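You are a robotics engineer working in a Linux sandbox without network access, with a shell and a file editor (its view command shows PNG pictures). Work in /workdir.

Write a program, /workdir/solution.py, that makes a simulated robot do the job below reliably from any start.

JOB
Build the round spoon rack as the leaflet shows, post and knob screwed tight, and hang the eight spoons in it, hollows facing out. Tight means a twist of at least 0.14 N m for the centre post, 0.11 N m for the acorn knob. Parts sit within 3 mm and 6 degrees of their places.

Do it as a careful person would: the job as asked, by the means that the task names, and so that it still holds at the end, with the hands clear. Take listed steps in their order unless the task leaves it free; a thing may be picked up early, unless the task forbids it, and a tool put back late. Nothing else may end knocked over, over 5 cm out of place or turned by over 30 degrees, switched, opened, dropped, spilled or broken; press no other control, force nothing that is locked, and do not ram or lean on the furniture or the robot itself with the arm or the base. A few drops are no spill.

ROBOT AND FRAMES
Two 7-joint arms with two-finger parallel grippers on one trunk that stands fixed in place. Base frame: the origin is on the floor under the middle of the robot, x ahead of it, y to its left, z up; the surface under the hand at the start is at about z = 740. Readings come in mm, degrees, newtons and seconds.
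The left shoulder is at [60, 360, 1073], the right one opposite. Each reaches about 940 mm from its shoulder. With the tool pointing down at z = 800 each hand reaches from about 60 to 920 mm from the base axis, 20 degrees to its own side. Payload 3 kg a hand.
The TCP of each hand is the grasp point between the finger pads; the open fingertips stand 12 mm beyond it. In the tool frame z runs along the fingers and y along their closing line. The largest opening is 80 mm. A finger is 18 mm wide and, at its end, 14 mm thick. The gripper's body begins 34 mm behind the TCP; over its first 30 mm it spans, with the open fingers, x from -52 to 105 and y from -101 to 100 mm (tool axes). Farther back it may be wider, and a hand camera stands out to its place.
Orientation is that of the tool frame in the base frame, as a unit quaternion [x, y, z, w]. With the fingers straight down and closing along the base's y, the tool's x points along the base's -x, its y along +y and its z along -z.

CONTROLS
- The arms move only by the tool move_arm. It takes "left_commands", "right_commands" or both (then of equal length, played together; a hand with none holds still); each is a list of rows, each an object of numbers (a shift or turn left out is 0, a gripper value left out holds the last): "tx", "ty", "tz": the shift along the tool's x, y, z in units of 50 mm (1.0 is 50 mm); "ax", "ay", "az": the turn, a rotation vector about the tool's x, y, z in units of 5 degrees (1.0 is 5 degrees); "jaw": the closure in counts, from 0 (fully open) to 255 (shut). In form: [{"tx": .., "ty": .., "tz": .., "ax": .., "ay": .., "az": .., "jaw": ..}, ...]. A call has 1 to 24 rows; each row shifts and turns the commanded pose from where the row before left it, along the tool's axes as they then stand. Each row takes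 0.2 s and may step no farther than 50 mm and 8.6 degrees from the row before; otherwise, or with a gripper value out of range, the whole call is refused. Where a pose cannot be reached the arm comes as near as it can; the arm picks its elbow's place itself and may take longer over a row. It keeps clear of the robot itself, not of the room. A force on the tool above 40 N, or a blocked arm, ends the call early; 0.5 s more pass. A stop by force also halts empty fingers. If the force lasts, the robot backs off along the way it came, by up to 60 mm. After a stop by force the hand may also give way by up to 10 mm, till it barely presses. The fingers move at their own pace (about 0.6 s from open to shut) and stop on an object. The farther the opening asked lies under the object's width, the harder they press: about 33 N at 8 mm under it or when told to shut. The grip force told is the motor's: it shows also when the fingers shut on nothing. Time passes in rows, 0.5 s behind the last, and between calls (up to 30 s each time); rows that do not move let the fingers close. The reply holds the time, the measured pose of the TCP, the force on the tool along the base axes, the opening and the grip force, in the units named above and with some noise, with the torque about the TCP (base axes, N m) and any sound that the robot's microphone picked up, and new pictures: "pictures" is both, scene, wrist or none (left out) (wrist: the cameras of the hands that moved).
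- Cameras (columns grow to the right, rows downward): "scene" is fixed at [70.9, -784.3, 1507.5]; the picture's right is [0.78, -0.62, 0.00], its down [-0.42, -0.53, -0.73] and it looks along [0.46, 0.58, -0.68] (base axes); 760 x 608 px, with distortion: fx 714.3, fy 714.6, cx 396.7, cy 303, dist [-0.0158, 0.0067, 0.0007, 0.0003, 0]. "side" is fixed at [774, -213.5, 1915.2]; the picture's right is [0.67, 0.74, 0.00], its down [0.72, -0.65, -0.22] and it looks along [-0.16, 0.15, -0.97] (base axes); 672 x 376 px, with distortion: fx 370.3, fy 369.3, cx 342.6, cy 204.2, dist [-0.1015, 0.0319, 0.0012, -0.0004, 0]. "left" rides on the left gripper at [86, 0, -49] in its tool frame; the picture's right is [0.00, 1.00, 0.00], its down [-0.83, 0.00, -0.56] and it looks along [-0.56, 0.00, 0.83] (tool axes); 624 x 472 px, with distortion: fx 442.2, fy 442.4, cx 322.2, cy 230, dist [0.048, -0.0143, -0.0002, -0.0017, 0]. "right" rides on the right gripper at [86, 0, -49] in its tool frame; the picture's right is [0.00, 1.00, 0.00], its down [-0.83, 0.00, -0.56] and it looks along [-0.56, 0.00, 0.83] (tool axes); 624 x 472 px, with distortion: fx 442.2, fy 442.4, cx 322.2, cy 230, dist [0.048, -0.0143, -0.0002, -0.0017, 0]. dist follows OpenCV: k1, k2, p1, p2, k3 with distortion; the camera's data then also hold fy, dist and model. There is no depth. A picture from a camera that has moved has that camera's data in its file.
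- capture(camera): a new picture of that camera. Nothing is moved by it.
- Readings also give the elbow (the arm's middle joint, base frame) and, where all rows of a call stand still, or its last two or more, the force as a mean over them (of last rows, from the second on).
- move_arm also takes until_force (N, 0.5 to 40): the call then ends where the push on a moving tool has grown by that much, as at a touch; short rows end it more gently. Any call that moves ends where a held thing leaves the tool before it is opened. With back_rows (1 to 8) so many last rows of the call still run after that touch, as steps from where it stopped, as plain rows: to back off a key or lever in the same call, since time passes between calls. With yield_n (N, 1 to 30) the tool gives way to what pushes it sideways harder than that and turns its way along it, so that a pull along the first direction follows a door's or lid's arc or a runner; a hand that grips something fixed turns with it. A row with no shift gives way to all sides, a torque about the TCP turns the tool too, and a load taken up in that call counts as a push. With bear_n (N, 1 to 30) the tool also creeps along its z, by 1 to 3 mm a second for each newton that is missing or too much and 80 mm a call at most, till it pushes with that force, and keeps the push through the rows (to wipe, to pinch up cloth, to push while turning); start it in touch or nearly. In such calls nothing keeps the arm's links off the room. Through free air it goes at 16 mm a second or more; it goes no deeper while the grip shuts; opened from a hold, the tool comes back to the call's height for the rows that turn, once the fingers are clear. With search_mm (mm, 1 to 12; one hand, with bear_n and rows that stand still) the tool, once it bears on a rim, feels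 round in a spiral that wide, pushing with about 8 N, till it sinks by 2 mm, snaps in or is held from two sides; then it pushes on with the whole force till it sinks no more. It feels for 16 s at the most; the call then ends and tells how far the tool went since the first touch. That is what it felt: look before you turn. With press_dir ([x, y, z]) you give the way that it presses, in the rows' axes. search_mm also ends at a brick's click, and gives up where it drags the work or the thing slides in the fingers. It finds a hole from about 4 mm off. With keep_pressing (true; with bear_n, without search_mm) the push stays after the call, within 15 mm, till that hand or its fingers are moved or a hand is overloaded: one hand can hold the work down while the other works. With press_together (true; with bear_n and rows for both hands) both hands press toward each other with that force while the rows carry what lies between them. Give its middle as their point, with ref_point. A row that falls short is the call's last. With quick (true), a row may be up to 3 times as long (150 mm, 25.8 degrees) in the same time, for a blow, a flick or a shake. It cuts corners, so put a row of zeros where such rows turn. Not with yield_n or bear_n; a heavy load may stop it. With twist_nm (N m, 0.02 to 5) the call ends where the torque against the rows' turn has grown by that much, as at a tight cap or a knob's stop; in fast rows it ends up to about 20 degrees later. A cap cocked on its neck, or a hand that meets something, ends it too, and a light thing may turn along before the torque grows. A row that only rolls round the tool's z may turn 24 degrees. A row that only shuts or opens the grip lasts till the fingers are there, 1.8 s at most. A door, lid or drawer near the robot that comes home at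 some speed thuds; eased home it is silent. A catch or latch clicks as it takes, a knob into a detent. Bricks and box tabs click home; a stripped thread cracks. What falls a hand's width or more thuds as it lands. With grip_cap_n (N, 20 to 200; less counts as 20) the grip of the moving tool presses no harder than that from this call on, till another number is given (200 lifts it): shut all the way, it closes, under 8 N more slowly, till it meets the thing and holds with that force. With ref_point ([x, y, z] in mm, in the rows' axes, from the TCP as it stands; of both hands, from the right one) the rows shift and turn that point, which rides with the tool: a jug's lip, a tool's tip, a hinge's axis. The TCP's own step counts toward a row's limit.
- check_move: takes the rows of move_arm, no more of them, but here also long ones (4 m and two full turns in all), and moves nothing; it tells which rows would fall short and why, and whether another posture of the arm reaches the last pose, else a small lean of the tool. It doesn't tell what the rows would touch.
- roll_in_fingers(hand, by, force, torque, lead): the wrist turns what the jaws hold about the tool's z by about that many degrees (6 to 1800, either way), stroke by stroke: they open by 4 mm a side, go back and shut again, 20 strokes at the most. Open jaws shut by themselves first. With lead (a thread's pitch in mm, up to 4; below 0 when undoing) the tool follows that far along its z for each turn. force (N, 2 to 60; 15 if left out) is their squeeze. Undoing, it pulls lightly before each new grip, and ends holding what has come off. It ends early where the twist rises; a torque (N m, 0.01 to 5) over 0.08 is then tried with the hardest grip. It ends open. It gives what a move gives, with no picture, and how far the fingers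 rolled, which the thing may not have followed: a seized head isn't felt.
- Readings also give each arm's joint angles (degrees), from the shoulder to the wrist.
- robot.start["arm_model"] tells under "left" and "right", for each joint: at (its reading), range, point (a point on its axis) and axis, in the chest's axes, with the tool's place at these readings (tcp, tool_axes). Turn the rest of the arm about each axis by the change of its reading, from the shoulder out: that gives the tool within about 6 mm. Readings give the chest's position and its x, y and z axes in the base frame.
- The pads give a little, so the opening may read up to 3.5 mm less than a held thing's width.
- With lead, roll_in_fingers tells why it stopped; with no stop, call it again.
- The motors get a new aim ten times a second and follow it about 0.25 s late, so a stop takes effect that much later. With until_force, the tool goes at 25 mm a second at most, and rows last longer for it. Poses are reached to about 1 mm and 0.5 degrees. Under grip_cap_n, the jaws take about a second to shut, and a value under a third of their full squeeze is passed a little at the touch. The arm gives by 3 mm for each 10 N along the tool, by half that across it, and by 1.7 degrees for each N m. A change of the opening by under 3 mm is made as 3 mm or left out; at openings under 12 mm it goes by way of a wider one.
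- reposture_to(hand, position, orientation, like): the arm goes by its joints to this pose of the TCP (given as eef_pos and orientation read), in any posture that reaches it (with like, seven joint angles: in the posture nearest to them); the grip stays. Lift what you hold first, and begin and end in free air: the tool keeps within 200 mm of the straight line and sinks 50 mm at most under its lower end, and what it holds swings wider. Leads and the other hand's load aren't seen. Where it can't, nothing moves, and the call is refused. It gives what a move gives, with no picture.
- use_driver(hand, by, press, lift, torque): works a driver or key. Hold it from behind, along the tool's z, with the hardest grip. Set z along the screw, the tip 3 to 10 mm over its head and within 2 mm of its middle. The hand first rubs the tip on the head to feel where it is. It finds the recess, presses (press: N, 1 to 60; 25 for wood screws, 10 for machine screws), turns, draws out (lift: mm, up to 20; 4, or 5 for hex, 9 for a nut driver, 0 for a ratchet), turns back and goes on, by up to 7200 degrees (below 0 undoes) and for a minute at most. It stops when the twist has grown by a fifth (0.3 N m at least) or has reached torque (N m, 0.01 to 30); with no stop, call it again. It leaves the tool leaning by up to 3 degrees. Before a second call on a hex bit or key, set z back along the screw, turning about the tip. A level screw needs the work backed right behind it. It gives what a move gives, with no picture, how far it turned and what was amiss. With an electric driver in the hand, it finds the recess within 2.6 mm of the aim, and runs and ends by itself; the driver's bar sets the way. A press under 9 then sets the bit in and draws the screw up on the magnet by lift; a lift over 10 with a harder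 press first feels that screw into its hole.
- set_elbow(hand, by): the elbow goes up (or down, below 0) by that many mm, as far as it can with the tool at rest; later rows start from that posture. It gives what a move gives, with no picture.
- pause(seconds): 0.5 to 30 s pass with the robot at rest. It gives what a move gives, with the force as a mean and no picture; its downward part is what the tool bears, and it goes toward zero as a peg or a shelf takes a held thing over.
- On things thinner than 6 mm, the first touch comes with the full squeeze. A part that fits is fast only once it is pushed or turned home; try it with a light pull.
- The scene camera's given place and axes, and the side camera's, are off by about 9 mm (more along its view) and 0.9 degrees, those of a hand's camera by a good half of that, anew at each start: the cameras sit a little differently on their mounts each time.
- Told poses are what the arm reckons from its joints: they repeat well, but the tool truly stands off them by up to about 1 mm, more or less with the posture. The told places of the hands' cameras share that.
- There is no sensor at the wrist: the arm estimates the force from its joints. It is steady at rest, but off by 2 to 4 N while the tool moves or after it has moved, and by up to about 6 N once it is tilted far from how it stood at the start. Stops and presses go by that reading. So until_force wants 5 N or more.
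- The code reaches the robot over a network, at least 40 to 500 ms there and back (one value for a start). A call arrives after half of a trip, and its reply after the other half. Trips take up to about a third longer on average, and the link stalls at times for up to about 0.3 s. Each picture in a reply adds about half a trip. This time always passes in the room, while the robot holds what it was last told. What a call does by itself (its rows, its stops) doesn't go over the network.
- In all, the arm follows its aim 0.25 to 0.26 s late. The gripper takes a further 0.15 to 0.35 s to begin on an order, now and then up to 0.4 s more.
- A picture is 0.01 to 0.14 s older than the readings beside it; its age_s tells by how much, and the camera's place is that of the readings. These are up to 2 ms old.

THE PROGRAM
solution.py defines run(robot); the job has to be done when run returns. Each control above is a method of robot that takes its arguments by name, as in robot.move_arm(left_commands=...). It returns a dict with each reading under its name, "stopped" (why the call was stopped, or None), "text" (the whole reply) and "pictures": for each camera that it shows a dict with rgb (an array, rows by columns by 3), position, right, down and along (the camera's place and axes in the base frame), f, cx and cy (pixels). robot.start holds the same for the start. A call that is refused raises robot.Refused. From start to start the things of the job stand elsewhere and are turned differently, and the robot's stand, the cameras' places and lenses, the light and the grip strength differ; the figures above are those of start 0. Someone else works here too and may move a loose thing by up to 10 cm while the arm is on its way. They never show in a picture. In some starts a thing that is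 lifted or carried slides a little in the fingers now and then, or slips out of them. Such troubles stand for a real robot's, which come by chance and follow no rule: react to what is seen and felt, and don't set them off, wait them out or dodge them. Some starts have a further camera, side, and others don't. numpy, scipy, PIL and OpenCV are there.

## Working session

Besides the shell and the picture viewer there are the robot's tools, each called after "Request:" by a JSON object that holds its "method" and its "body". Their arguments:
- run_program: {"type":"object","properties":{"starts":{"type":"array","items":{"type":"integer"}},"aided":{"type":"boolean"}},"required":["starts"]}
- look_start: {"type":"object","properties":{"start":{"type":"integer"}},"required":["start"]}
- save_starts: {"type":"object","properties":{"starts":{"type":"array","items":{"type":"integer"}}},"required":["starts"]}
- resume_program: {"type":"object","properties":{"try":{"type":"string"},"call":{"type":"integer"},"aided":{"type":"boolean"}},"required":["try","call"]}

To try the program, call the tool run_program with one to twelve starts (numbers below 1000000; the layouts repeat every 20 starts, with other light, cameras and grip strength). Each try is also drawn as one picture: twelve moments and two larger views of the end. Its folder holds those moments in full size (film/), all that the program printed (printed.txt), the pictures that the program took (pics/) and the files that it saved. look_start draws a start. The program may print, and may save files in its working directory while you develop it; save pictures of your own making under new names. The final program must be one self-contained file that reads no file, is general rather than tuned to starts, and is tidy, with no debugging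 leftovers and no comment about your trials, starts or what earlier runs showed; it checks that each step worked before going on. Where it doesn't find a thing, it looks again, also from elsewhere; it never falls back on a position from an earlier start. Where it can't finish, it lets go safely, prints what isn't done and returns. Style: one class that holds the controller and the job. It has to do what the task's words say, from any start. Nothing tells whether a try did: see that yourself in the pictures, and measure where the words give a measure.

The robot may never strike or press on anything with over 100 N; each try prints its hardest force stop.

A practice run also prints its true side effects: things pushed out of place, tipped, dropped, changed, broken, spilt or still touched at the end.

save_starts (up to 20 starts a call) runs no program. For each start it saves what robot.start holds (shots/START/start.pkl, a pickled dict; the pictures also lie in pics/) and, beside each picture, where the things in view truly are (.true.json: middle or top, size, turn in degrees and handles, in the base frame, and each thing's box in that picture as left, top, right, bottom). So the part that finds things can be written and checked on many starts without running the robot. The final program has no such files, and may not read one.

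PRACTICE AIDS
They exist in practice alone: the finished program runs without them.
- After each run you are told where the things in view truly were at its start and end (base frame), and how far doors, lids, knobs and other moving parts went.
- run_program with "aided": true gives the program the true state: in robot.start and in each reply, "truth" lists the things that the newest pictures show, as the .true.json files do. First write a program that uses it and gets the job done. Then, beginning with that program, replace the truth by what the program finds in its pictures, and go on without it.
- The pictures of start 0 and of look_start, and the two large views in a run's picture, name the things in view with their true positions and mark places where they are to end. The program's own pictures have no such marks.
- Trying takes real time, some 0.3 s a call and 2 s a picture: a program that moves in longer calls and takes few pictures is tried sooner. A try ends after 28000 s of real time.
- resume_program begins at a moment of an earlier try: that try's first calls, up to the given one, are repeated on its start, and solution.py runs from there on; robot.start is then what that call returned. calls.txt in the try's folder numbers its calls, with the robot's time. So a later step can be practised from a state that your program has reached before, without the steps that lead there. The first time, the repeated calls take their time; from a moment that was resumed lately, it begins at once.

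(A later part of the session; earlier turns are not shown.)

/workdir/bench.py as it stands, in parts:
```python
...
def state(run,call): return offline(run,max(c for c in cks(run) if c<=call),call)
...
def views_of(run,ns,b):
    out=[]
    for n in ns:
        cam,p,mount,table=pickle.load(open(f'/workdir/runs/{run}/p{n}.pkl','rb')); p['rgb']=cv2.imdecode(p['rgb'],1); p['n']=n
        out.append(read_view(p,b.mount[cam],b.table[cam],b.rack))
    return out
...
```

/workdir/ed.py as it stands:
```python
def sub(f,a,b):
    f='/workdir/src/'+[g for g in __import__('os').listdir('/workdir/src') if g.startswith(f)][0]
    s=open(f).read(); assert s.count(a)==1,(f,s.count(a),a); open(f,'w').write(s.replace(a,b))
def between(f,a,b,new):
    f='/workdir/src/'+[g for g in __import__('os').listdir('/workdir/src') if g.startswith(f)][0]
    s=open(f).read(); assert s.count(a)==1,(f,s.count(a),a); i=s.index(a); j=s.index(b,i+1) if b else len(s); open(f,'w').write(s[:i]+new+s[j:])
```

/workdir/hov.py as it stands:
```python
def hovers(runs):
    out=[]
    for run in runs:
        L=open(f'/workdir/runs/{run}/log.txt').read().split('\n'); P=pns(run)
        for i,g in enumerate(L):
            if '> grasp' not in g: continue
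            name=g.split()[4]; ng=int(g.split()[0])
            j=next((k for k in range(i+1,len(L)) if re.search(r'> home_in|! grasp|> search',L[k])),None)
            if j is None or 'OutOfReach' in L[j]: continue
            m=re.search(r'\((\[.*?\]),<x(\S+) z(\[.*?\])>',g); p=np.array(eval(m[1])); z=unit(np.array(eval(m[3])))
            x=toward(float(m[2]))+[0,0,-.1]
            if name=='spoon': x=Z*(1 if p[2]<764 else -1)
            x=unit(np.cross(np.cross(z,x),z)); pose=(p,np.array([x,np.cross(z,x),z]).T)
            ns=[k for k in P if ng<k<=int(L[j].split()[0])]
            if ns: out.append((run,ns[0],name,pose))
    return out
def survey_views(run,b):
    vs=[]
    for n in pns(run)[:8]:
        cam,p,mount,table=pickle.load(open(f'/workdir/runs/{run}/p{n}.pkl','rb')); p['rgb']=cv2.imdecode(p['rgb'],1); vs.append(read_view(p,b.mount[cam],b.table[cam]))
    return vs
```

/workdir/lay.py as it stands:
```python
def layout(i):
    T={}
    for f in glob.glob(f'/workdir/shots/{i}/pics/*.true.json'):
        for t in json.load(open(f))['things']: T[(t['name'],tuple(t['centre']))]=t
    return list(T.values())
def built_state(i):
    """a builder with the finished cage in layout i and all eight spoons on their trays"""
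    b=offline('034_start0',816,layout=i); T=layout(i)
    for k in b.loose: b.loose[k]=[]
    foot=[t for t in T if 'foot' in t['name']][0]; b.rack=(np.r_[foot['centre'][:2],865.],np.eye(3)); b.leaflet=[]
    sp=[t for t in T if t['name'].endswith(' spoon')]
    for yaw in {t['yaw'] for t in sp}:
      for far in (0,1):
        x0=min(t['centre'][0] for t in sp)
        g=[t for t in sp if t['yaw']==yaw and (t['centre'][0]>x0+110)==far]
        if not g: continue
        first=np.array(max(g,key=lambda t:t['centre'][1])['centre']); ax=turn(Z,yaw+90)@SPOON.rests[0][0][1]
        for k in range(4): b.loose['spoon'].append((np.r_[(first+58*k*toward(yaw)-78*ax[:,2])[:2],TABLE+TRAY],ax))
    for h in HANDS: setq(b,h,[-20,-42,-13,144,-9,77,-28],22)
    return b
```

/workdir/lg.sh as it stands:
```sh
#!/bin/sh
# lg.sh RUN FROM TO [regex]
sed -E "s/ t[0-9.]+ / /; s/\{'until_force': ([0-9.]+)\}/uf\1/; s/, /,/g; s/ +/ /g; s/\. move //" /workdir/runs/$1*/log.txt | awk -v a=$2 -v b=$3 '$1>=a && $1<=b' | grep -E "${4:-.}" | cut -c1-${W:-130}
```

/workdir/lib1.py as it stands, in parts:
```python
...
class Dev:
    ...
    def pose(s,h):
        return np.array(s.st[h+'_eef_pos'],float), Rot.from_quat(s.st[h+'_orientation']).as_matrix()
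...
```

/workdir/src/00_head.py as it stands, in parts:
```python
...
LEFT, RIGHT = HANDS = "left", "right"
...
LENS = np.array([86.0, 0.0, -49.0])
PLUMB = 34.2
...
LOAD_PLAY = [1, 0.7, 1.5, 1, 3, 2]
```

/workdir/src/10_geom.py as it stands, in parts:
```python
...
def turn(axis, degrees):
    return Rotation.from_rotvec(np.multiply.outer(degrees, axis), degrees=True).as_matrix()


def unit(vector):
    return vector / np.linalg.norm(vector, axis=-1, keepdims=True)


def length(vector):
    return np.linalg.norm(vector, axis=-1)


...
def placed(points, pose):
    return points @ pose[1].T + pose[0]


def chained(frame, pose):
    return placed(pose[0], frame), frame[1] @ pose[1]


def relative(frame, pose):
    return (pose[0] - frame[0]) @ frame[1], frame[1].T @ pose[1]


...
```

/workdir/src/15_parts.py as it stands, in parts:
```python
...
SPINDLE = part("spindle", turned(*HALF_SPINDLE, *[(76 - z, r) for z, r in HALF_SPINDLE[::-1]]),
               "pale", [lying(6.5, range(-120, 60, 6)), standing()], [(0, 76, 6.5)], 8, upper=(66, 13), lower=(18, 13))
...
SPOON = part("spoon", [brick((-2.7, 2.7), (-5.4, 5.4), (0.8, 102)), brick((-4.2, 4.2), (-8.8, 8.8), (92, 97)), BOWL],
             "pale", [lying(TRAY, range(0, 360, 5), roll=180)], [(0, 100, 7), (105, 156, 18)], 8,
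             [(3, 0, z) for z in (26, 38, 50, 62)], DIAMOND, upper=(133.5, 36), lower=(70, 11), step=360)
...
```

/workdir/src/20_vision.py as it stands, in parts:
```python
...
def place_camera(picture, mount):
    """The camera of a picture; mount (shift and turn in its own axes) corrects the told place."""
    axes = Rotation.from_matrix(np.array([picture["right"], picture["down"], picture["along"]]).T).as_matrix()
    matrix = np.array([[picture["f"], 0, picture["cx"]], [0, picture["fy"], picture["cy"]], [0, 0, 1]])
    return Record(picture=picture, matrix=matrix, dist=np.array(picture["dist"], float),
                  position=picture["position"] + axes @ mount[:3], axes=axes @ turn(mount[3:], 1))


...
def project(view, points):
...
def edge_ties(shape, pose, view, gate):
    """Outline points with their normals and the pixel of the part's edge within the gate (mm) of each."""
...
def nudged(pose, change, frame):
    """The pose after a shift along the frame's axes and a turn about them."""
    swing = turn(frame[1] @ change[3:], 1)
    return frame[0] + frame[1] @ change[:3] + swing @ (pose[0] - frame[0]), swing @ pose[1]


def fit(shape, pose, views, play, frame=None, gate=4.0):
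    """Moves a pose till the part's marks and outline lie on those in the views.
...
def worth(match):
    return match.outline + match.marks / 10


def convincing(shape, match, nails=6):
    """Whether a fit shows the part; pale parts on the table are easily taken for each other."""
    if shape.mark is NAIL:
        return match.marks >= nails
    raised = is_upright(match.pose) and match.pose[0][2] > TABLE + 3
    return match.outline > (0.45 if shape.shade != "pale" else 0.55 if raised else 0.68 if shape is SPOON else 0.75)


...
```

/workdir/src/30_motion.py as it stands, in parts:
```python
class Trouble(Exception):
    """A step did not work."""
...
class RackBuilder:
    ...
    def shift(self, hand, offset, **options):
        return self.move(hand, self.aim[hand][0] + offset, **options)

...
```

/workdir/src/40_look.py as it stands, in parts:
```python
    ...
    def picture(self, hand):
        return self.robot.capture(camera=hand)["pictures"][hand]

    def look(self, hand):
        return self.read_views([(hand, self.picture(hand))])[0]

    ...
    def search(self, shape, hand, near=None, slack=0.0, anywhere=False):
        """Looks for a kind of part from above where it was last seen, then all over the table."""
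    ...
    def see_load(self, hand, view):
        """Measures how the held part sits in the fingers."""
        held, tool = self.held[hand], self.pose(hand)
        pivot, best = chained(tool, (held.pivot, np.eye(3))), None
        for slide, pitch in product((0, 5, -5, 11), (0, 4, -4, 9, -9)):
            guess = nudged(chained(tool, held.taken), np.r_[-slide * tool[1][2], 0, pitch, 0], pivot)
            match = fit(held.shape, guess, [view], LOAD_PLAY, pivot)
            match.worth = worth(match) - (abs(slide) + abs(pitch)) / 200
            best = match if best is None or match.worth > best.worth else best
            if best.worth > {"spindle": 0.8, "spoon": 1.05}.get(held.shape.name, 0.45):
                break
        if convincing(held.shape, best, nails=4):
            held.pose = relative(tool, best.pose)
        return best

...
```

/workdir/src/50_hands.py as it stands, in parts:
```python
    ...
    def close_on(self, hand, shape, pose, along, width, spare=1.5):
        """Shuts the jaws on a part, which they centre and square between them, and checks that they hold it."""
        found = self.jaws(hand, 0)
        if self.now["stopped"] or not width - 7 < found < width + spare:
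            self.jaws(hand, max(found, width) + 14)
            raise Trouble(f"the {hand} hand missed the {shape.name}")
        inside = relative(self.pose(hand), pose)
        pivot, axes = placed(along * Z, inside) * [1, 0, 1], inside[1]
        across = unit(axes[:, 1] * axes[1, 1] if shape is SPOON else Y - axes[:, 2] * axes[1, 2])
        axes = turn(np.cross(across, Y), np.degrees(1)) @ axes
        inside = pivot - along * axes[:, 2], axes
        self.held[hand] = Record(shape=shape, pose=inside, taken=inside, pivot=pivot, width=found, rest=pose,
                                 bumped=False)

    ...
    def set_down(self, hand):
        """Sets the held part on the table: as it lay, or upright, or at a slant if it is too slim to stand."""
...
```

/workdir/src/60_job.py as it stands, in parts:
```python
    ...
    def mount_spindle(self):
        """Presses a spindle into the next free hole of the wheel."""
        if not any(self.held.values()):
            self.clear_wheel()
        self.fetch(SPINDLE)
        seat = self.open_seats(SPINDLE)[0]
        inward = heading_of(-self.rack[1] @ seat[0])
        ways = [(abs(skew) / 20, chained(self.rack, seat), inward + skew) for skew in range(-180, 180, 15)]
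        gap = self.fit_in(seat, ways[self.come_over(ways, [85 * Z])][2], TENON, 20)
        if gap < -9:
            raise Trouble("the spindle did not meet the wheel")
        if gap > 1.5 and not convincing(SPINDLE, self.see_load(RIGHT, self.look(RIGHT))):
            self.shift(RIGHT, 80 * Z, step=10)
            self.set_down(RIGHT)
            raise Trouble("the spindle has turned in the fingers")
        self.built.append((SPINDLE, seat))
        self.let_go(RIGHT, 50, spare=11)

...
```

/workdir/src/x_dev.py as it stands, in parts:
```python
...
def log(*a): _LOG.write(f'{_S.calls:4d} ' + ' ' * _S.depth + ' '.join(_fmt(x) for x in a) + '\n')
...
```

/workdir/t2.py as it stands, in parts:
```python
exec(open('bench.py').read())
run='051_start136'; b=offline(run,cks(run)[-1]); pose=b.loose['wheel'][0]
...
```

View /workdir/v/a.png

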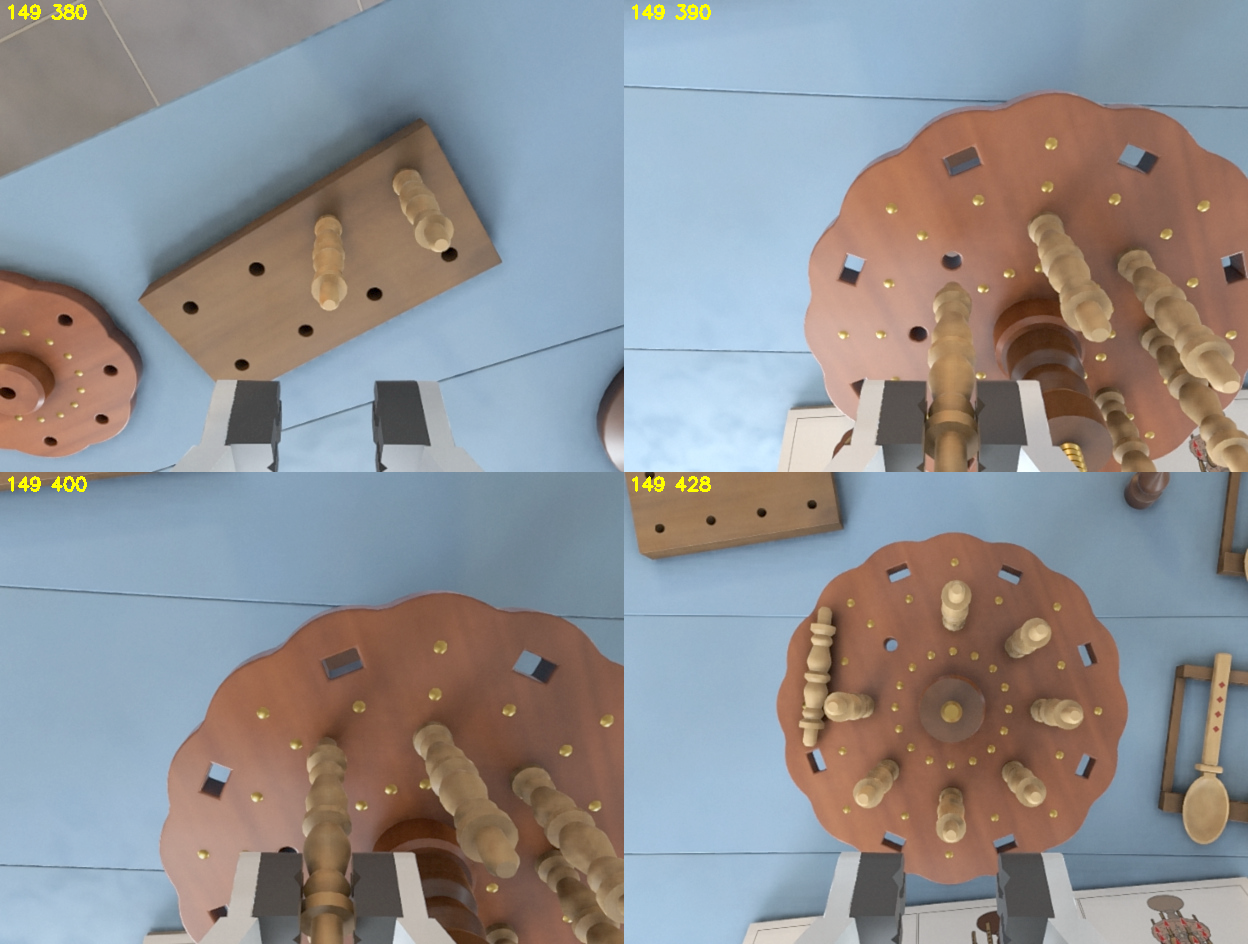

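```bash
cd /workdir && cat > t.py <<'E'
import re,glob,numpy as np
rows=[]
for f in sorted(glob.glob('runs/0[45]*_start*/log.txt')):
    L=open(f).read().split('\n'); cur=None
    for i,l in enumerate(L):
        if '> fit_in' in l: cur=dict(sp=' 10.00 20' in l,n=int(l.split()[0]),low=[],see=[])
        elif cur and '< lower' in l: cur['low'].append(float(l.split()[-1]))
        elif cur and '< see_load' in l:
            m=re.search(r'\((\[.*?\]),<x\S+ z(\[.*?\])>.*outline=([\d.]+)',l); z=eval(m[2]); cur['see'].append((round(np.hypot(*z[:2]),1),eval(m[1])[2],float(m[3])))
        elif cur and ('< fit_in' in l or '! fit_in' in l):
            if cur['sp']: rows.append((f[5:-8],cur))
            cur=None
print(len(rows))
for r,c in rows:
    if c['see'] and (not c['low'] or abs(c['low'][-1])>1.5 or c['see'][0][0]>3.5 or len(c['see'])>1): print(r,c['n'],c['see'],c['low'])
s=np.array([c['see'][0] for r,c in rows if c['see']]); print(np.percentile(s,[5,25,50,75,95],axis=0))
E
python3 t.py
```

```text
333
047_start42 280 [(np.float64(0.4), 893.7, 0.96)] [0.3, -3.9]
047_start42 304 [(np.float64(0.1), 894.3, 0.96)] [1.18, -1.52]
047_start42 356 [(np.float64(0.2), 893.9, 0.87)] [-0.52, -4.32]
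047_start42 430 [(np.float64(0.2), 893.6, 0.77)] [-1.2, -1.9]
047_start43 339 [(np.float64(0.5), 892.6, 0.89), (np.float64(0.5), 894.8, 0.85)] [7.72, 7.18, -2.82]
047_start43 373 [(np.float64(0.1), 893.2, 0.97)] [-0.39, -1.89]
047_start44 364 [(np.float64(0.4), 894.1, 0.95)] [-0.11, -1.81]
047_start44 415 [(np.float64(0.2), 893.9, 0.96)] [0.27, -2.13]
047_start44 510 [(np.float64(0.7), 894.8, 0.95)] [-0.03, -2.73]
047_start46 481 [(np.float64(0.5), 893.5, 0.94)] [2.91, -3.09]
047_start48 410 [(np.float64(0.5), 894.0, 0.96), (np.float64(0.1), 895.9, 0.96)] [8.58, -0.81, -0.61]
047_start49 605 [(np.float64(0.9), 893.8, 0.85), (np.float64(1.2), 895.4, 0.88)] [8.84, 1.72, 0.02]
048_start122 271 [(np.float64(0.5), 893.6, 0.96)] [-1.66, -1.96]
048_start122 295 [(np.float64(0.4), 893.5, 0.96)] [-1.95, -2.15]
048_start122 390 [(np.float64(0.4), 893.6, 0.95)] [-0.68, -1.58]
048_start122 413 [(np.float64(0.5), 892.0, 0.94)] [2.85, -3.15]
048_start123 279 [(np.float64(0.8), 894.1, 0.95)] [0.09, -1.71]
048_start123 303 [(np.float64(0.9), 893.9, 0.93)] [0.4, -1.9]
048_start123 400 [(np.float64(0.2), 894.4, 0.96)] [0.37, -2.33]
048_start123 446 [(np.float64(0.5), 894.4, 0.92), (np.float64(3.6), 894.9, 0.96)] [8.8, 2.47, -0.73]
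048_start124 330 [(np.float64(0.4), 894.3, 0.96)] [6.36, -1.74]
048_start124 426 [(np.float64(0.8), 895.2, 0.94)] [1.98, -2.42]
048_start124 474 [(np.float64(0.2), 893.5, 0.94)] [5.05, -2.15]
048_start125 353 [(np.float64(1.1), 893.5, 0.96), (np.float64(1.0), 895.4, 0.97)] [8.42, 3.36, -0.74]
048_start125 387 [(np.float64(0.3), 894.2, 0.97)] [5.34, -1.66]
048_start125 411 [(np.float64(0.6), 893.3, 0.92), (np.float64(3.1), 894.8, 0.95)] [8.78, 3.07, -0.93]
048_start126 255 [(np.float64(0.4), 894.3, 0.96)] [1.91, -4.89]
048_start126 282 [(np.float64(0.5), 894.8, 0.97)] [-0.34, -2.04]
048_start126 407 [(np.float64(1.1), 893.2, 0.95)] [-1.29, -4.59]
048_start129 358 [(np.float64(0.5), 893.8, 0.97)] [1.76, -4.24]
048_start129 382 [(np.float64(2.3), 893.1, 0.93), (np.float64(3.9), 896.2, 0.91)] [7.93, 1.06, -1.54]
048_start129 417 [(np.float64(0.8), 893.8, 0.93)] [-0.51, -3.11]
048_start129 440 [(np.float64(2.1), 892.6, 0.84), (np.float64(2.0), 894.8, 0.88)] [7.51, 7.44, 2.24]
048_start130 437 [(np.float64(0.3), 894.5, 0.95)] [3.33, -1.97]
048_start130 462 [(np.float64(0.6), 893.9, 0.88)] [2.22, -1.78]
048_start138 282 [(np.float64(0.9), 899.2, 0.95)] [4.3, -1.6]
048_start138 308 [(np.float64(1.1), 899.7, 0.96), (np.float64(0.2), 893.9, 0.96), (np.float64(0.5), 894.9, 0.95), (np.float64(0.3), 893.9, 0.95)] [8.16, 7.79, 8.28, 1.94, -1.86]
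048_start138 361 [(np.float64(0.8), 898.9, 0.95)] [6.34, -1.86]
050_start129 543 [(np.float64(0.3), 894.3, 0.9)] [0.17, -4.53]
051_start131 403 [(np.float64(0.6), 892.9, 0.96)] [-0.3, -1.8]
051_start131 465 [(np.float64(0.3), 892.9, 0.97)] [-0.51, -1.81]
051_start131 489 [(np.float64(0.6), 893.5, 0.94)] [-1.49, -1.59]
051_start132 365 [(np.float64(0.2), 893.9, 0.97), (np.float64(1.6), 894.8, 0.97)] [6.01, 4.65, -0.55]
051_start132 979 [(np.float64(12.3), 946.0, 0.86)] []
051_start134 424 [(np.float64(0.3), 894.5, 0.95)] [0.01, -2.59]
051_start134 453 [(np.float64(0.4), 894.8, 0.96)] [3.19, -2.41]
051_start135 367 [(np.float64(0.4), 895.3, 0.88)] [6.03]
051_start135 384 [(np.float64(0.7), 895.5, 0.84)] [6.77]
051_start137 449 [(np.float64(0.1), 894.4, 0.96)] [2.34, -3.56]
051_start137 476 [(np.float64(2.4), 893.4, 0.84), (np.float64(3.7), 895.7, 0.82)] [7.6, 1.64, -1.46]
051_start137 510 [(np.float64(0.6), 894.3, 0.96)] [5.96, -2.84]
051_start137 534 [(np.float64(0.3), 893.1, 0.96)] [-0.67, -1.97]
051_start137 580 [(np.float64(0.8), 894.2, 0.91)] [-0.7, -5.1]
051_start139 277 [(np.float64(0.4), 894.3, 0.95)] [2.58, -1.82]
051_start140 292 [(np.float64(0.3), 893.1, 0.95)] [1.57, -1.63]
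051_start142 241 [(np.float64(0.1), 893.1, 0.96)] [-1.4, -2.0]
051_start142 465 [(np.float64(0.9), 894.6, 0.85), (np.float64(2.1), 892.9, 0.85), (np.float64(0.8), 895.7, 0.9), (np.float64(0.6), 895.0, 0.86)] [6.17, 7.81, 7.68, 0.64, -0.66]
051_start142 522 [(np.float64(0.6), 892.8, 0.95)] [0.59, -2.31]
051_start145 339 [(np.float64(0.7), 893.8, 0.97)] [-1.03, -1.63]
051_start145 363 [(np.float64(0.1), 893.8, 0.95)] [-1.13, -1.63]
052_start146 317 [(np.float64(1.0), 893.8, 0.96)] [5.34, -3.66]
052_start146 467 [(np.float64(0.3), 893.5, 0.97)] [0.69, -1.81]
052_start149 388 [(np.float64(5.6), 892.9, 0.73)] [6.61, 4.51]
052_start150 347 [(np.float64(1.2), 893.1, 0.95)] [0.47, -1.63]
052_start150 374 [(np.float64(0.4), 893.2, 0.97)] [1.68, -2.02]
052_start150 427 [(np.float64(0.1), 893.9, 0.97)] [-0.06, -1.56]
052_start150 452 [(np.float64(0.9), 894.5, 0.97)] [2.95, -1.85]
052_start151 282 [(np.float64(0.5), 894.3, 0.97)] [3.15, -1.95]
052_start151 351 [(np.float64(0.3), 893.6, 0.97)] [3.77, -1.83]
052_start151 452 [(np.float64(0.6), 893.5, 0.96)] [0.75, -1.65]
052_start151 573 [(np.float64(1.0), 892.6, 0.97)] [0.18, -1.92]
052_start151 636 [(np.float64(1.0), 892.9, 0.96)] [3.01, -1.89]
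052_start152 293 [(np.float64(3.1), 894.0, 0.93), (np.float64(2.8), 895.3, 0.92)] [8.9, 1.5, -0.8]
052_start153 268 [(np.float64(0.1), 893.9, 0.97)] [3.13, -1.57]
052_start154 330 [(np.float64(0.3), 894.6, 0.97)] [1.11, -2.39]
052_start154 358 [(np.float64(0.9), 894.5, 0.96)] [1.86, -2.74]
052_start154 385 [(np.float64(0.3), 894.8, 0.97)] [6.05, -4.15]
052_start154 457 [(np.float64(0.4), 894.7, 0.95)] [0.6, -2.2]
052_start155 287 [(np.float64(1.0), 893.8, 0.96)] [-1.66, -1.66]
052_start156 281 [(np.float64(0.2), 894.0, 0.93)] [-0.5, -1.6]
052_start156 305 [(np.float64(0.3), 893.5, 0.96)] [0.41, -5.39]
052_start156 331 [(np.float64(0.4), 894.5, 0.93)] [3.56, -2.54]
052_start156 356 [(np.float64(0.6), 894.1, 0.97)] [1.1, -4.8]
052_start156 382 [(np.float64(0.2), 893.7, 0.97)] [-1.41, -4.01]
052_start156 405 [(np.float64(0.2), 893.2, 0.94)] [-0.13, -4.83]
052_start156 430 [(np.float64(0.5), 892.6, 0.94)] [3.97, -3.03]
052_start156 455 [(np.float64(3.7), 892.7, 0.93), (np.float64(5.1), 897.0, 0.91)] [7.24, -1.29, -5.69]
052_start157 275 [(np.float64(0.8), 893.5, 0.96)] [4.72, -2.58]
052_start157 300 [(np.float64(0.5), 893.4, 0.96)] [1.05, -2.15]
052_start157 326 [(np.float64(1.1), 893.4, 0.62)] [0.48, -2.52]
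052_start157 353 [(np.float64(0.7), 894.3, 0.88)] [1.35, -3.45]
052_start157 406 [(np.float64(0.3), 893.2, 0.95)] [-0.72, -4.42]
052_start157 428 [(np.float64(1.1), 894.7, 0.93)] [0.29, -3.81]
[[1.0000e-01 8.9290e+02 8.8000e-01]
 [3.0000e-01 8.9380e+02 9.4000e-01]
 [5.0000e-01 8.9420e+02 9.6000e-01]
 [8.0000e-01 8.9460e+02 9.6000e-01]
 [1.2000e+00 8.9536e+02 9.7000e-01]]
```

```bash
cd /workdir && cat > t.py <<'E'
exec(open('bench.py').read())
np.set_printoptions(precision=1,suppress=True,linewidth=200)
run='052_start149'
from PIL import Image
ims=[]
for n in (390,417):
    b=state(run,n); v=views_of(run,[n],b)[0]
    told=place_camera(v.picture,np.zeros(6)); ax=told.axes @ np.array([Y, -X, Z]) @ turn(Y, PLUMB); tool=(told.position-ax@LENS,ax)
    taken=relative(tool,(tool[0]-66*Z,np.eye(3))); pivot=tool
    for slide,pitch in product((0,5,-5),(0,4,-4)):
        g=nudged(chained(tool,taken),np.r_[-slide*tool[1][2],0,pitch,0],pivot); m=fit(SPINDLE,g,[v],LOAD_PLAY,pivot)
        print(n,slide,pitch,m.pose[0]-tool[0],m.pose[1][:,2]*57.3,round(m.outline,2))
        if slide==pitch==0:
            im=cv2.resize(v.picture['rgb'][250:470,260:400],None,fx=4,fy=4,interpolation=cv2.INTER_CUBIC); raw=im.copy()
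            pts,nr,px,sure=edge_ties(SPINDLE,m.pose,v,1.0)
            for p in project(v,placed(pts,m.pose)): cv2.circle(im,tuple(np.int32((p-[260,250]+.5)*4)),1,(0,0,255),-1)
            for p,s in zip(px,sure): cv2.circle(im,tuple(np.int32((p-[260,250]+.5)*4)),1,(255,int(255*(1-s)),0),-1)
            ims+=[raw,im]
Image.fromarray(np.hstack(ims)[:,:1700]).save('v/a.png')
E
python3 t.py
```

```text
390 0 0 [  1.5   0.9 -65.7] [-0.3 -0.6 57.3] 0.77
390 0 4 [ -4.    0.1 -64.9] [ 5.6  0.4 57. ] 0.42
390 0 -4 [  6.2   0.8 -67.8] [-6.  -0.5 57. ] 0.76
390 5 0 [ -1.2   0.1 -69.3] [ 3.   0.3 57.2] 0.39
390 5 4 [ -6.3   0.1 -71.8] [ 6.  -0.3 57. ] 0.34
390 5 -4 [  8.    0.7 -70.4] [-6.6 -0.3 56.9] 0.75
390 -5 0 [  4.2   0.8 -64.9] [-5.1 -0.6 57.1] 0.7
390 -5 4 [  0.5   0.9 -64.1] [-0.1 -0.7 57.3] 0.75
390 -5 -4 [  2.9   0.6 -62. ] [-2.8 -0.  57.2] 0.53
417 0 0 [  1.4   0.3 -66.1] [-0.4 -0.7 57.3] 0.72
417 0 4 [ -5.2   3.3 -64. ] [ 6.  -2.8 56.9] 0.38
417 0 -4 [  7.1  -2.8 -66.9] [-7.5  3.3 56.7] 0.74
417 5 0 [  1.6   0.1 -68.9] [-0.1 -0.6 57.3] 0.66
417 5 4 [ -5.6   3.4 -69. ] [ 7.1 -2.7 56.8] 0.36
417 5 -4 [ 10.   -4.4 -72.5] [-10.7   5.   56.1] 0.76
417 -5 0 [  5.1  -1.7 -62.8] [-6.4  2.6 56.9] 0.67
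417 -5 4 [ -0.6   1.4 -63.2] [ 1.5 -1.6 57.3] 0.71
417 -5 -4 [  3.8  -1.1 -61.1] [-3.5  1.3 57.2] 0.65
```

View /workdir/v/a.png

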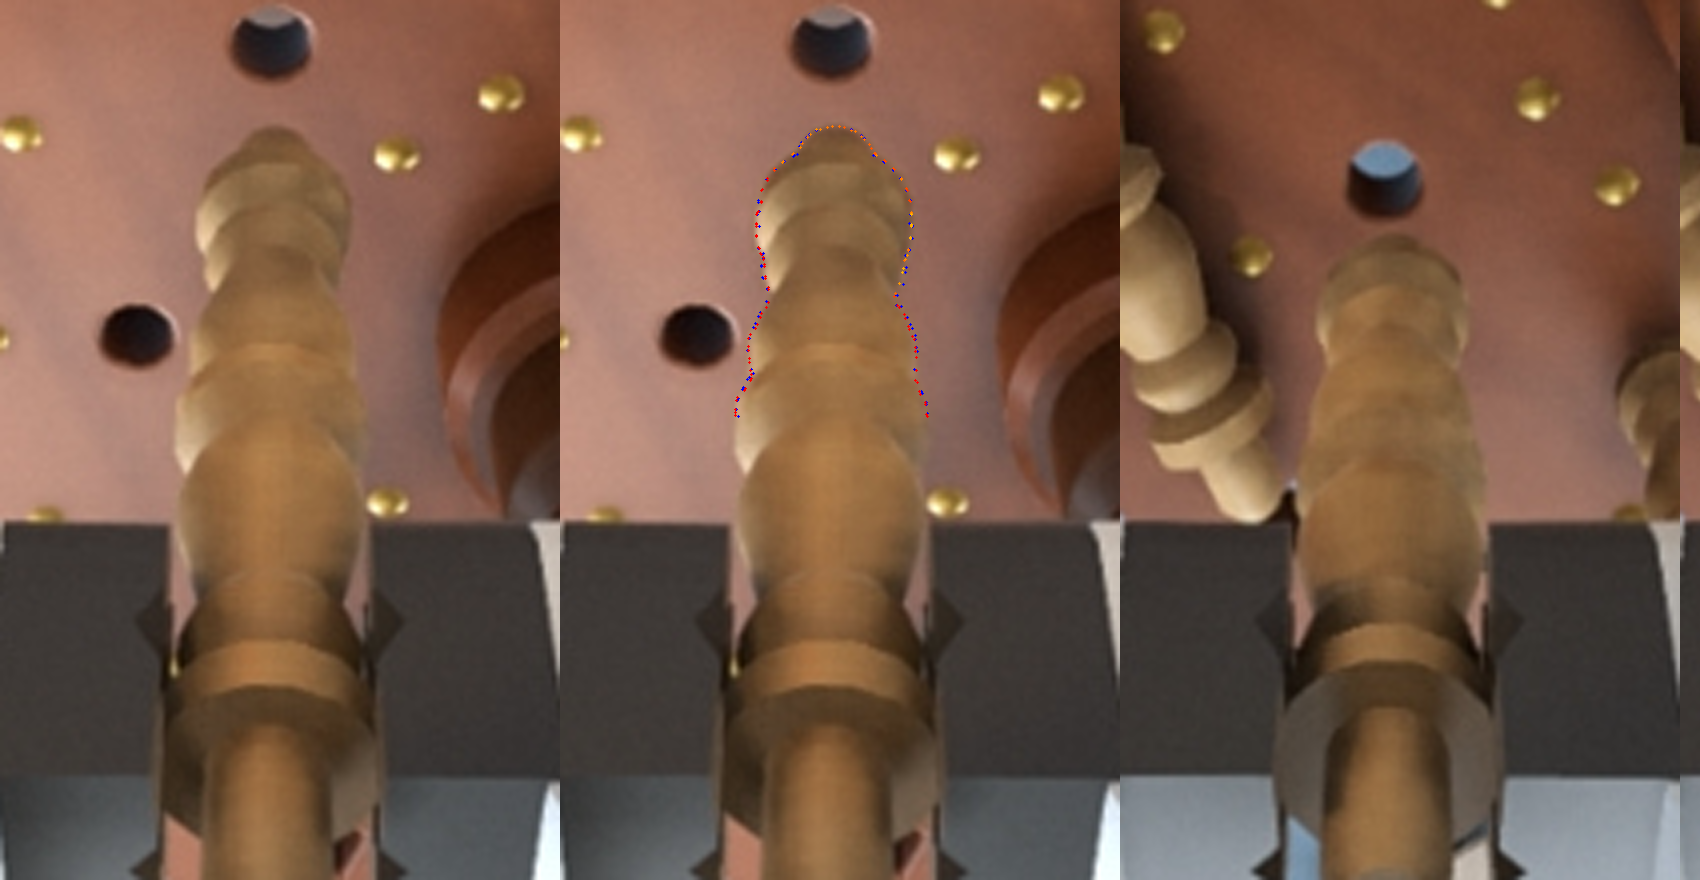

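```bash
cd /workdir && python3 - <<'E'
exec(open('ed.py').read())
sub('40','match.worth = worth(match) - (abs(slide) + abs(pitch)) / 200','match.worth = worth(match) - np.sqrt(abs(slide) + abs(pitch)) / 25')
sub('60','''        if gap > 1.5 and not convincing(SPINDLE, self.see_load(RIGHT, self.look(RIGHT))):
            self.shift(RIGHT, 80 * Z, step=10)
            self.set_down(RIGHT)
            raise Trouble("the spindle has turned in the fingers")
''','''        if gap > 1.5:
            match = self.see_load(RIGHT, self.look(RIGHT))
            if not convincing(SPINDLE, match) or length((match.pose[0] - placed(seat[0], self.rack))[:2]) > 4.5:
                self.shift(RIGHT, 80 * Z, step=10)
                if not convincing(SPINDLE, match):
                    self.set_down(RIGHT)
                raise Trouble("the spindle has turned in the fingers")
''')
E
W=140 ./lg.sh 052_start149 469 487 | grep -vE 'home_in|let_go|> look|check_rack|! ' | head -40; echo; W=150 ./lg.sh 052_start150 76 121 | grep -vE 'home_in|let_go|> look|check_rack|repo|wall' | head -70
```

```text
 469 r [546.1,-279.8,899.1] F[0.6,-0.8,-0.3] Tz0.11 w79.8 q[-6,7,11,139,46,37,63] uf14 
 470 r [545.8,-279.9,893.1] F[0.5,-0.5,0.6] Tz0.12 w79.8 q[-6,8,11,139,47,36,62] uf10 
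 470 > close_on right spindle ([583.7,-284.4,883.5],<x173.1 z[-56.9,6.8,0.0]>) 38.00 76.00 1.50
 471 r [545.8,-279.9,893.1] F[0.5,-0.4,0.6] Tz0.13 w74.8 q[-6,8,11,139,47,36,62] 
 472 r [543.5,-293.9,919.5] F[-0.1,0.7,-2.6] Tz-0.11 w74.8 q[-7,4,9,140,44,40,64] 
 473 r [542.1,-310.1,950.7] F[-0.4,-1.5,-2.6] Tz-0.12 w74.8 q[-8,0,8,140,41,45,66] 
 473 > set_down right
 473 > put_down right [480.0,60.0,740.0] ((1.50,751.00,<x-120.0 z[-28.6,-49.6,0.0]>),(1.00,751.00,<x-90.0 z[0.0,-57.3,0.0]>),(0.50,751.00,<x
 474 . repo r [369.9,-288.8,919.7] F[0.2,-2.6,-1.0] Tz0.04 w74.8 q[-6,-18,4,165,52,54,27] 
 475 . repo r [329.8,-143.0,829.8] F[0.4,-1.1,-0.9] Tz0.02 w74.8 q[11,4,16,161,89,40,-9] 
 476 r [330.2,-144.0,786.3] F[0.8,-1.4,-0.7] Tz-0.11 w74.8 q[11,14,15,157,95,38,-19] 
 476 > lower right [330.3,-143.5,764.3] 6
 477 r [329.9,-143.8,772.8] F[-0.6,-2.1,0.4] Tz-0.11 w74.8 q[11,17,15,156,96,38,-22] uf6 STOP stopped in row 5 (right hand): the force on th
 478 r [330.0,-143.9,772.7] F[0.8,-2.5,1.9] Tz-0.04 w74.8 q[11,17,15,156,96,38,-22] uf6 STOP stopped in row 2 (right hand): the force on the
 479 r [330.3,-143.0,772.7] F[0.0,-2.3,-0.3] Tz-0.08 w74.8 q[11,17,15,156,96,38,-22] 
 479 < lower = 8.43
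 480 r [330.5,-143.3,822.7] F[1.5,-0.7,-2.5] Tz-0.03 w74.8 q[11,5,16,160,90,40,-11] 
 480 > put_down right [480.0,60.0,740.0] ((1.50,751.00,<x-120.0 z[-28.6,-49.6,0.0]>),(1.00,751.00,<x-90.0 z[0.0,-57.3,0.0]>),(0.50,751.00,<x
 481 . repo r [332.3,-192.4,829.8] F[1.0,-1.6,-1.8] Tz-0.05 w74.8 q[6,7,9,155,50,53,-11] 
 482 r [332.1,-191.5,786.6] F[0.5,-2.1,-0.5] Tz-0.22 w74.8 q[6,16,10,153,54,47,-16] 
 482 > lower right [332.3,-191.9,764.3] 6
 483 r [332.2,-191.7,772.7] F[1.2,-0.9,0.6] Tz0.05 w74.8 q[9,19,8,152,55,46,-18] uf6 STOP stopped in row 5 (right hand): the force on the to
 484 r [332.5,-191.8,772.6] F[1.3,-0.9,1.9] Tz0.1 w74.8 q[9,19,8,152,55,46,-18] uf6 STOP stopped in row 2 (right hand): the force on the too
 485 r [332.5,-191.8,772.6] F[0.9,-1.2,1.8] Tz0.08 w74.8 q[9,19,8,152,55,46,-18] 
 485 < lower = 8.33
 486 r [332.7,-191.7,773.4] F[3.3,1.7,1.3] Tz0.02 w79.5 q[9,18,8,152,55,46,-18] 
 487 r [331.7,-192.1,832.5] F[2.2,-2.6,-1.6] Tz-0.18 w80.0 q[9,6,7,156,50,53,-11] 
 487 > back_off
 487 < attempt = False
 487 wall 1161 cpu 112 {'reposture_to': 290,'capture': 62,'move_arm': 569}
 487 > attempt review
 487 > review
 487 > count_spindles
 487 > find_rack

 76 l [329.8,559.8,1150.1] F[0.6,1.1,0.7] Tz0.15 w45.6 q[-21,-42,-12,144,-8,77,-28] 
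 76 ! grasp OutOfReach the left hand finds no way to [457. -44. 756.]
 76 < pick = False
 76 > draw_out post
 76 > bring_near post (([457.3,-49.5,754.0],<x90.7 z[-0.7,57.3,0.0]>))
 76 > grasp left post ([457.3,-49.5,754.0],<x90.7 z[-0.7,57.3,0.0]>) (6,28) 0
 77 l [329.8,559.8,1150.1] F[0.9,1.1,0.7] Tz0.17 w45.6 q[-21,-42,-12,144,-8,77,-28] 
 82 l [456.9,-43.1,811.3] F[2.3,1.5,-0.5] Tz0.16 w45.6 q[39,28,6,124,-6,29,-40] 
 83 l [456.6,-43.2,771.1] F[-1.0,0.0,0.1] Tz0.19 w45.6 q[39,33,6,122,-7,25,-39] uf14 
 84 l [457.6,-43.1,762.4] F[1.3,1.4,0.9] Tz0.03 w45.6 q[39,35,5,122,-7,24,-39] uf14 
 85 l [456.7,-43.3,756.7] F[0.3,2.0,1.0] Tz0.18 w45.6 q[40,35,5,121,-8,23,-38] uf10 
 85 > close_on left post ([457.2,-49.2,754.0],<x90.8 z[-0.8,57.3,0.0]>) 6 28 1.50
 86 l [456.7,-43.3,756.7] F[0.3,2.0,1.1] Tz0.16 w26.6 q[40,35,5,121,-8,23,-38] 
 87 l [457.1,-42.4,786.1] F[-1.3,2.5,0.1] Tz0.04 w26.6 q[39,31,6,123,-7,26,-39] 
 88 l [456.4,-42.8,821.8] F[0.6,0.2,0.3] Tz-0.11 w0.0 q[38,26,7,124,-6,30,-39] STOP stopped in row 2 (left hand): the held thing left the tool; the co
 88 ! grasp Trouble the post slipped out of the left hand
 88 ! bring_near Trouble the post slipped out of the left hand
 88 ! draw_out Trouble the post slipped out of the left hand
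 88 ! fetch Trouble the post slipped out of the left hand
 88 ! upend Trouble the post slipped out of the left hand
 88 ! make_room Trouble the post slipped out of the left hand
 88 ! mount_wheel Trouble the post slipped out of the left hand
 88 > back_off
 89 l [456.4,-42.8,821.6] F[0.6,0.3,0.1] Tz-0.13 w12.0 q[38,26,7,124,-6,30,-39] 
 89 < attempt = False
 89 > attempt mount_wheel
 89 > mount_wheel
 89 > make_room
 89 > upend knob
 89 > search knob right anywhere=True
 108 > take_stock (view92,view94,view96,view98,view102,view104,view106,view108)
 108 > upend post
 108 > fetch post
 108 > pick post
 108 > grasp left post ([459.3,-74.3,754.0],<x92.9 z[-2.9,57.2,0.0]>)
 110 l [329.9,560.2,1150.1] F[-1.0,0.0,0.5] Tz-0.05 w46.1 q[-21,-42,-12,144,-8,77,-28] 
 115 l [460.3,-90.9,806.7] F[-1.2,2.8,0.4] Tz0.03 w46.1 q[5,67,64,92,-66,89,-181] 
 116 l [459.2,-69.6,770.7] F[0.2,0.9,-0.2] Tz0.03 w46.1 q[2,69,62,96,-69,86,-180] uf14 
 117 l [458.9,-68.2,762.7] F[0.4,2.2,-0.7] Tz0.22 w46.1 q[2,69,61,96,-69,85,-180] uf14 
 118 l [458.6,-70.0,756.3] F[0.8,1.0,-0.4] Tz0.13 w46.1 q[3,70,61,95,-70,85,-180] uf10 
 118 > close_on left post ([459.3,-75.2,754.0],<x93.0 z[-3.0,57.2,0.0]>) 6 28 1.50
 119 l [458.7,-70.1,756.5] F[1.9,1.1,0.5] Tz0.26 w25.4 q[3,70,61,95,-70,85,-180] 
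 120 l [459.2,-81.6,784.0] F[-0.8,2.0,-0.4] Tz-0.12 w0.0 q[4,68,62,94,-68,87,-181] STOP stopped in row 4 (left hand): the held thing left the tool; th
 120 ! grasp Trouble the post slipped out of the left hand
 120 ! pick Trouble the post slipped out of the left hand
 120 ! fetch Trouble the post slipped out of the left hand
 120 ! upend Trouble the post slipped out of the left hand
 120 ! make_room Trouble the post slipped out of the left hand
 120 ! mount_wheel Trouble the post slipped out of the left hand
 120 > back_off
 121 l [459.2,-81.5,783.9] F[-0.8,1.9,-0.3] Tz-0.16 w12.0 q[4,68,62,94,-68,87,-181] 
 121 < attempt = False
 121 > attempt mount_wheel
 121 > mount_wheel
 121 > make_room
 121 > upend knob
 121 > search knob right anywhere=True
```

```bash
cd /workdir && python3 - <<'E'
exec(open('ed.py').read())
sub('50','''        across = unit(axes[:, 1] * axes[1, 1] if shape is SPOON else Y - axes[:, 2] * axes[1, 2])
''','''        _, broadside, endwise = (axes * axes[1]).T
        across = unit(broadside if shape is SPOON else max(endwise, Y - endwise, key=length))
''')
E
grep -n 'STOP' runs/052_start150/log.txt | grep -v 'changed by' | cut -c1-330; echo; W=170 ./lg.sh 052_start146 46 112 | grep -vE 'home_in|let_go|> look|check_rack|repo|wall|! (make|mount|upend|fetch|pick)|attempt|back_off' | head -75
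```

```text
114:  88          . move l [456.4, -42.8, 821.8] F[0.6, 0.2, 0.3] Tz-0.11 w0.0 q[38, 26, 7, 124, -6, 30, -39] t175.6  STOP stopped in row 2 (left hand): the held thing left the tool; the commanded pose is now the measured one 
160: 120         . move l [459.2, -81.6, 784.0] F[-0.8, 2.0, -0.4] Tz-0.12 w0.0 q[4, 68, 62, 94, -68, 87, -181] t235.5  STOP stopped in row 4 (left hand): the held thing left the tool; the commanded pose is now the measured one 
233: 170         . move r [380.7, -44.1, 781.7] F[-2.0, 0.9, -0.4] Tz0.01 w25.2 q[39, 20, 5, 145, -6, 15, 49] t334.7 {'until_force': 6} STOP stopped in row 6 (right hand): the force on the tool passed its limit at 40 N (the readings are from after the 

 46 < calibrate spoon = {mount=[1.85,2.54,-7.86,-0.17,-0.49,0.97] met=68 share=1.00}
 46 > take_stock (view3,view5,view7,view9,view13,view15,view17,view19)
 46 > mount_wheel
 46 > make_room
 46 > upend knob
 46 > fetch knob
 46 > pick knob
 46 > grasp left knob ([459.1,-107.1,756.0],<x-18.5 z[-53.8,18.0,-8.0]>)
 47 l [459.6,192.5,846.3] F[0.0,-0.4,2.5] Tz0.06 w46.0 q[12,17,7,131,8,59,14] 
 47 ! grasp OutOfReach the left hand finds no way to [ 456. -106. 758.]
 47 < pick = False
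 47 > draw_out knob
 47 > bring_near knob (([459.1,-107.1,756.0],<x-18.5 z[-53.8,18.0,-8.0]>))
 47 > grasp left knob ([459.1,-107.1,756.0],<x-18.5 z[-53.8,18.0,-8.0]>) (3,28) 0
 48 l [459.6,192.5,846.3] F[0.0,-0.4,2.4] Tz0.05 w46.0 q[12,17,7,131,8,59,14] 
 48 ! grasp OutOfReach the left hand finds no way to [ 456. -106. 758.]
 48 > grasp right knob ([459.1,-107.1,756.0],<x-18.5 z[-53.8,18.0,-8.0]>) (3,28) 0
 51 r [330.0,-560.0,1150.3] F[-0.7,0.0,-0.4] Tz0.14 w46.0 q[-21,-42,-12,144,-8,77,-28] 
 51 ! grasp OutOfReach the right hand finds no way to [ 456. -106. 758.]
 51 > grasp left knob ([459.1,-107.1,756.0],<x-18.5 z[-53.8,18.0,-8.0]>) (3,28) 22
 52 l [330.6,559.8,1150.3] F[0.9,-0.7,0.7] Tz0.15 w64.0 q[-20,-42,-12,144,-8,77,-28] 
 57 l [457.5,-105.7,813.5] F[1.1,0.7,1.2] Tz0.18 w64.0 q[38,34,12,113,-12,35,-119] 
 58 l [457.5,-105.3,772.1] F[0.7,0.5,2.4] Tz0.3 w64.0 q[39,39,11,112,-13,31,-118] uf14 
 59 l [457.4,-104.9,763.9] F[-0.5,0.8,1.6] Tz0.15 w64.0 q[39,40,10,111,-14,30,-118] uf14 
 60 l [457.5,-105.2,758.1] F[-0.2,0.9,1.5] Tz0.11 w64.0 q[39,41,10,111,-14,30,-118] uf10 
 60 > close_on left knob ([460.4,-105.0,756.0],<x3.4 z[-56.6,-3.4,-8.0]>) 3 28 14
 61 l [457.4,-105.2,758.2] F[-0.3,0.9,1.6] Tz0.12 w29.6 q[39,41,10,111,-14,30,-118] 
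 62 l [458.0,-105.2,788.2] F[1.5,-0.8,0.2] Tz0.01 w29.6 q[38,37,11,112,-13,32,-118] 
 63 l [457.1,-105.0,823.0] F[0.6,2.4,0.1] Tz-0.1 w29.6 q[37,33,13,113,-12,36,-119] 
 63 > set_down left
 63 > put_down left [480.0,60.0,740.0] ((1.50,756.00,<x60.0 z[-28.4,-49.1,-8.0]>),(1.00,756.00,<x90.0 z[-0.0,-56.7,-8.0]>),(0.50,756.00,<x120.0 z[28.4,-49.1,-8.0]>),(0.00
 66 l [389.5,24.6,784.5] F[2.5,-0.6,3.2] Tz0.21 w29.6 q[38,22,6,142,-7,17,20] 
 66 > lower left [389.5,24.4,762.7] 6
 67 l [390.0,24.2,759.2] F[-0.6,1.1,3.7] Tz0.14 w29.6 q[39,26,5,140,-8,14,21] uf6 
 68 l [390.0,24.1,759.3] F[-0.6,1.1,3.7] Tz0.13 w29.6 q[39,26,5,140,-8,14,21] 
 68 < lower = -3.40
 69 l [390.0,24.1,759.3] F[-0.6,0.9,3.8] Tz0.14 w49.6 q[39,26,5,140,-8,14,21] 
 70 l [389.6,24.5,819.6] F[0.6,0.4,-0.4] Tz-0.03 w49.6 q[37,16,8,143,-5,22,19] 
 70 < bring_near = True
 70 > pick knob
 70 > grasp left knob ([386.8,25.9,756.0],<x150.0 z[49.1,-28.4,-8.0]>)
 71 l [389.6,24.5,819.5] F[0.4,0.5,-0.3] Tz-0.03 w45.6 q[37,16,8,143,-5,22,19] 
 74 l [395.6,30.0,813.2] F[-0.4,0.3,0.1] Tz0.18 w45.6 q[40,17,4,143,-3,20,38] 
 75 l [395.2,29.9,772.5] F[1.2,1.2,1.9] Tz0.2 w45.6 q[41,24,3,141,-5,15,39] uf14 
 76 l [395.2,29.7,764.1] F[0.1,1.1,3.0] Tz0.14 w45.6 q[41,25,3,141,-5,14,39] uf14 
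 77 l [395.3,29.3,757.9] F[-0.2,0.5,1.5] Tz0.15 w45.6 q[41,26,3,140,-5,13,39] uf10 
 77 > close_on left knob ([393.5,32.0,756.0],<x126.0 z[33.4,-45.9,-8.0]>) 3 28 1.50
 78 l [395.4,29.3,757.8] F[-0.2,0.5,1.5] Tz0.15 w12.5 q[41,26,3,140,-5,13,39] 
 79 l [395.4,29.3,757.8] F[-0.2,0.6,1.5] Tz0.15 w42.5 q[41,26,3,140,-5,13,39] 
 79 ! close_on Trouble the left hand missed the knob
 79 ! grasp Trouble the left hand missed the knob
 80 l [394.9,29.8,828.5] F[-0.8,-0.9,-0.6] Tz0.21 w42.5 q[40,14,5,143,-3,22,38] 
 80 > mount_wheel
 80 > make_room
 80 > upend knob
 80 > fetch knob
 80 > pick knob
 80 > grasp left knob ([393.5,32.0,756.0],<x126.0 z[33.4,-45.9,-8.0]>)
 81 l [395.1,29.6,828.6] F[-0.8,-0.9,-0.7] Tz0.21 w46.5 q[40,14,5,143,-3,22,38] 
 84 l [411.4,29.8,812.6] F[1.0,1.3,0.9] Tz0.08 w46.5 q[41,18,2,140,-2,21,8] 
 85 l [411.6,29.6,772.3] F[1.7,0.0,3.3] Tz0.14 w46.5 q[41,25,2,139,-2,16,9] uf14 
 86 l [411.4,30.1,764.4] F[0.3,0.6,1.2] Tz0.15 w46.5 q[41,26,1,139,-2,15,9] uf14 
 87 l [411.5,30.2,758.4] F[0.6,0.0,3.3] Tz0.38 w46.5 q[41,27,1,138,-2,14,9] uf10 
 87 > close_on left knob ([411.1,33.0,756.0],<x98.9 z[8.8,-56.1,-8.0]>) 3 28 1.50
 88 l [411.8,30.3,758.5] F[1.1,0.9,1.1] Tz0.31 w0.0 q[41,27,2,138,-2,15,8] 
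 89 l [411.8,30.3,758.5] F[1.1,0.8,1.1] Tz0.31 w41.5 q[41,27,2,138,-2,15,8] 
 89 ! close_on Trouble the left hand missed the knob
 89 ! grasp Trouble the left hand missed the knob
 90 l [411.8,30.4,828.8] F[0.0,1.8,-1.1] Tz0.17 w41.5 q[40,16,3,141,-1,24,8] 
 90 > mount_wheel
 90 > make_room
 90 > upend knob
 90 > fetch knob
 90 > pick knob
 90 > grasp left knob ([411.1,33.0,756.0],<x98.9 z[8.8,-56.1,-8.0]>)
```

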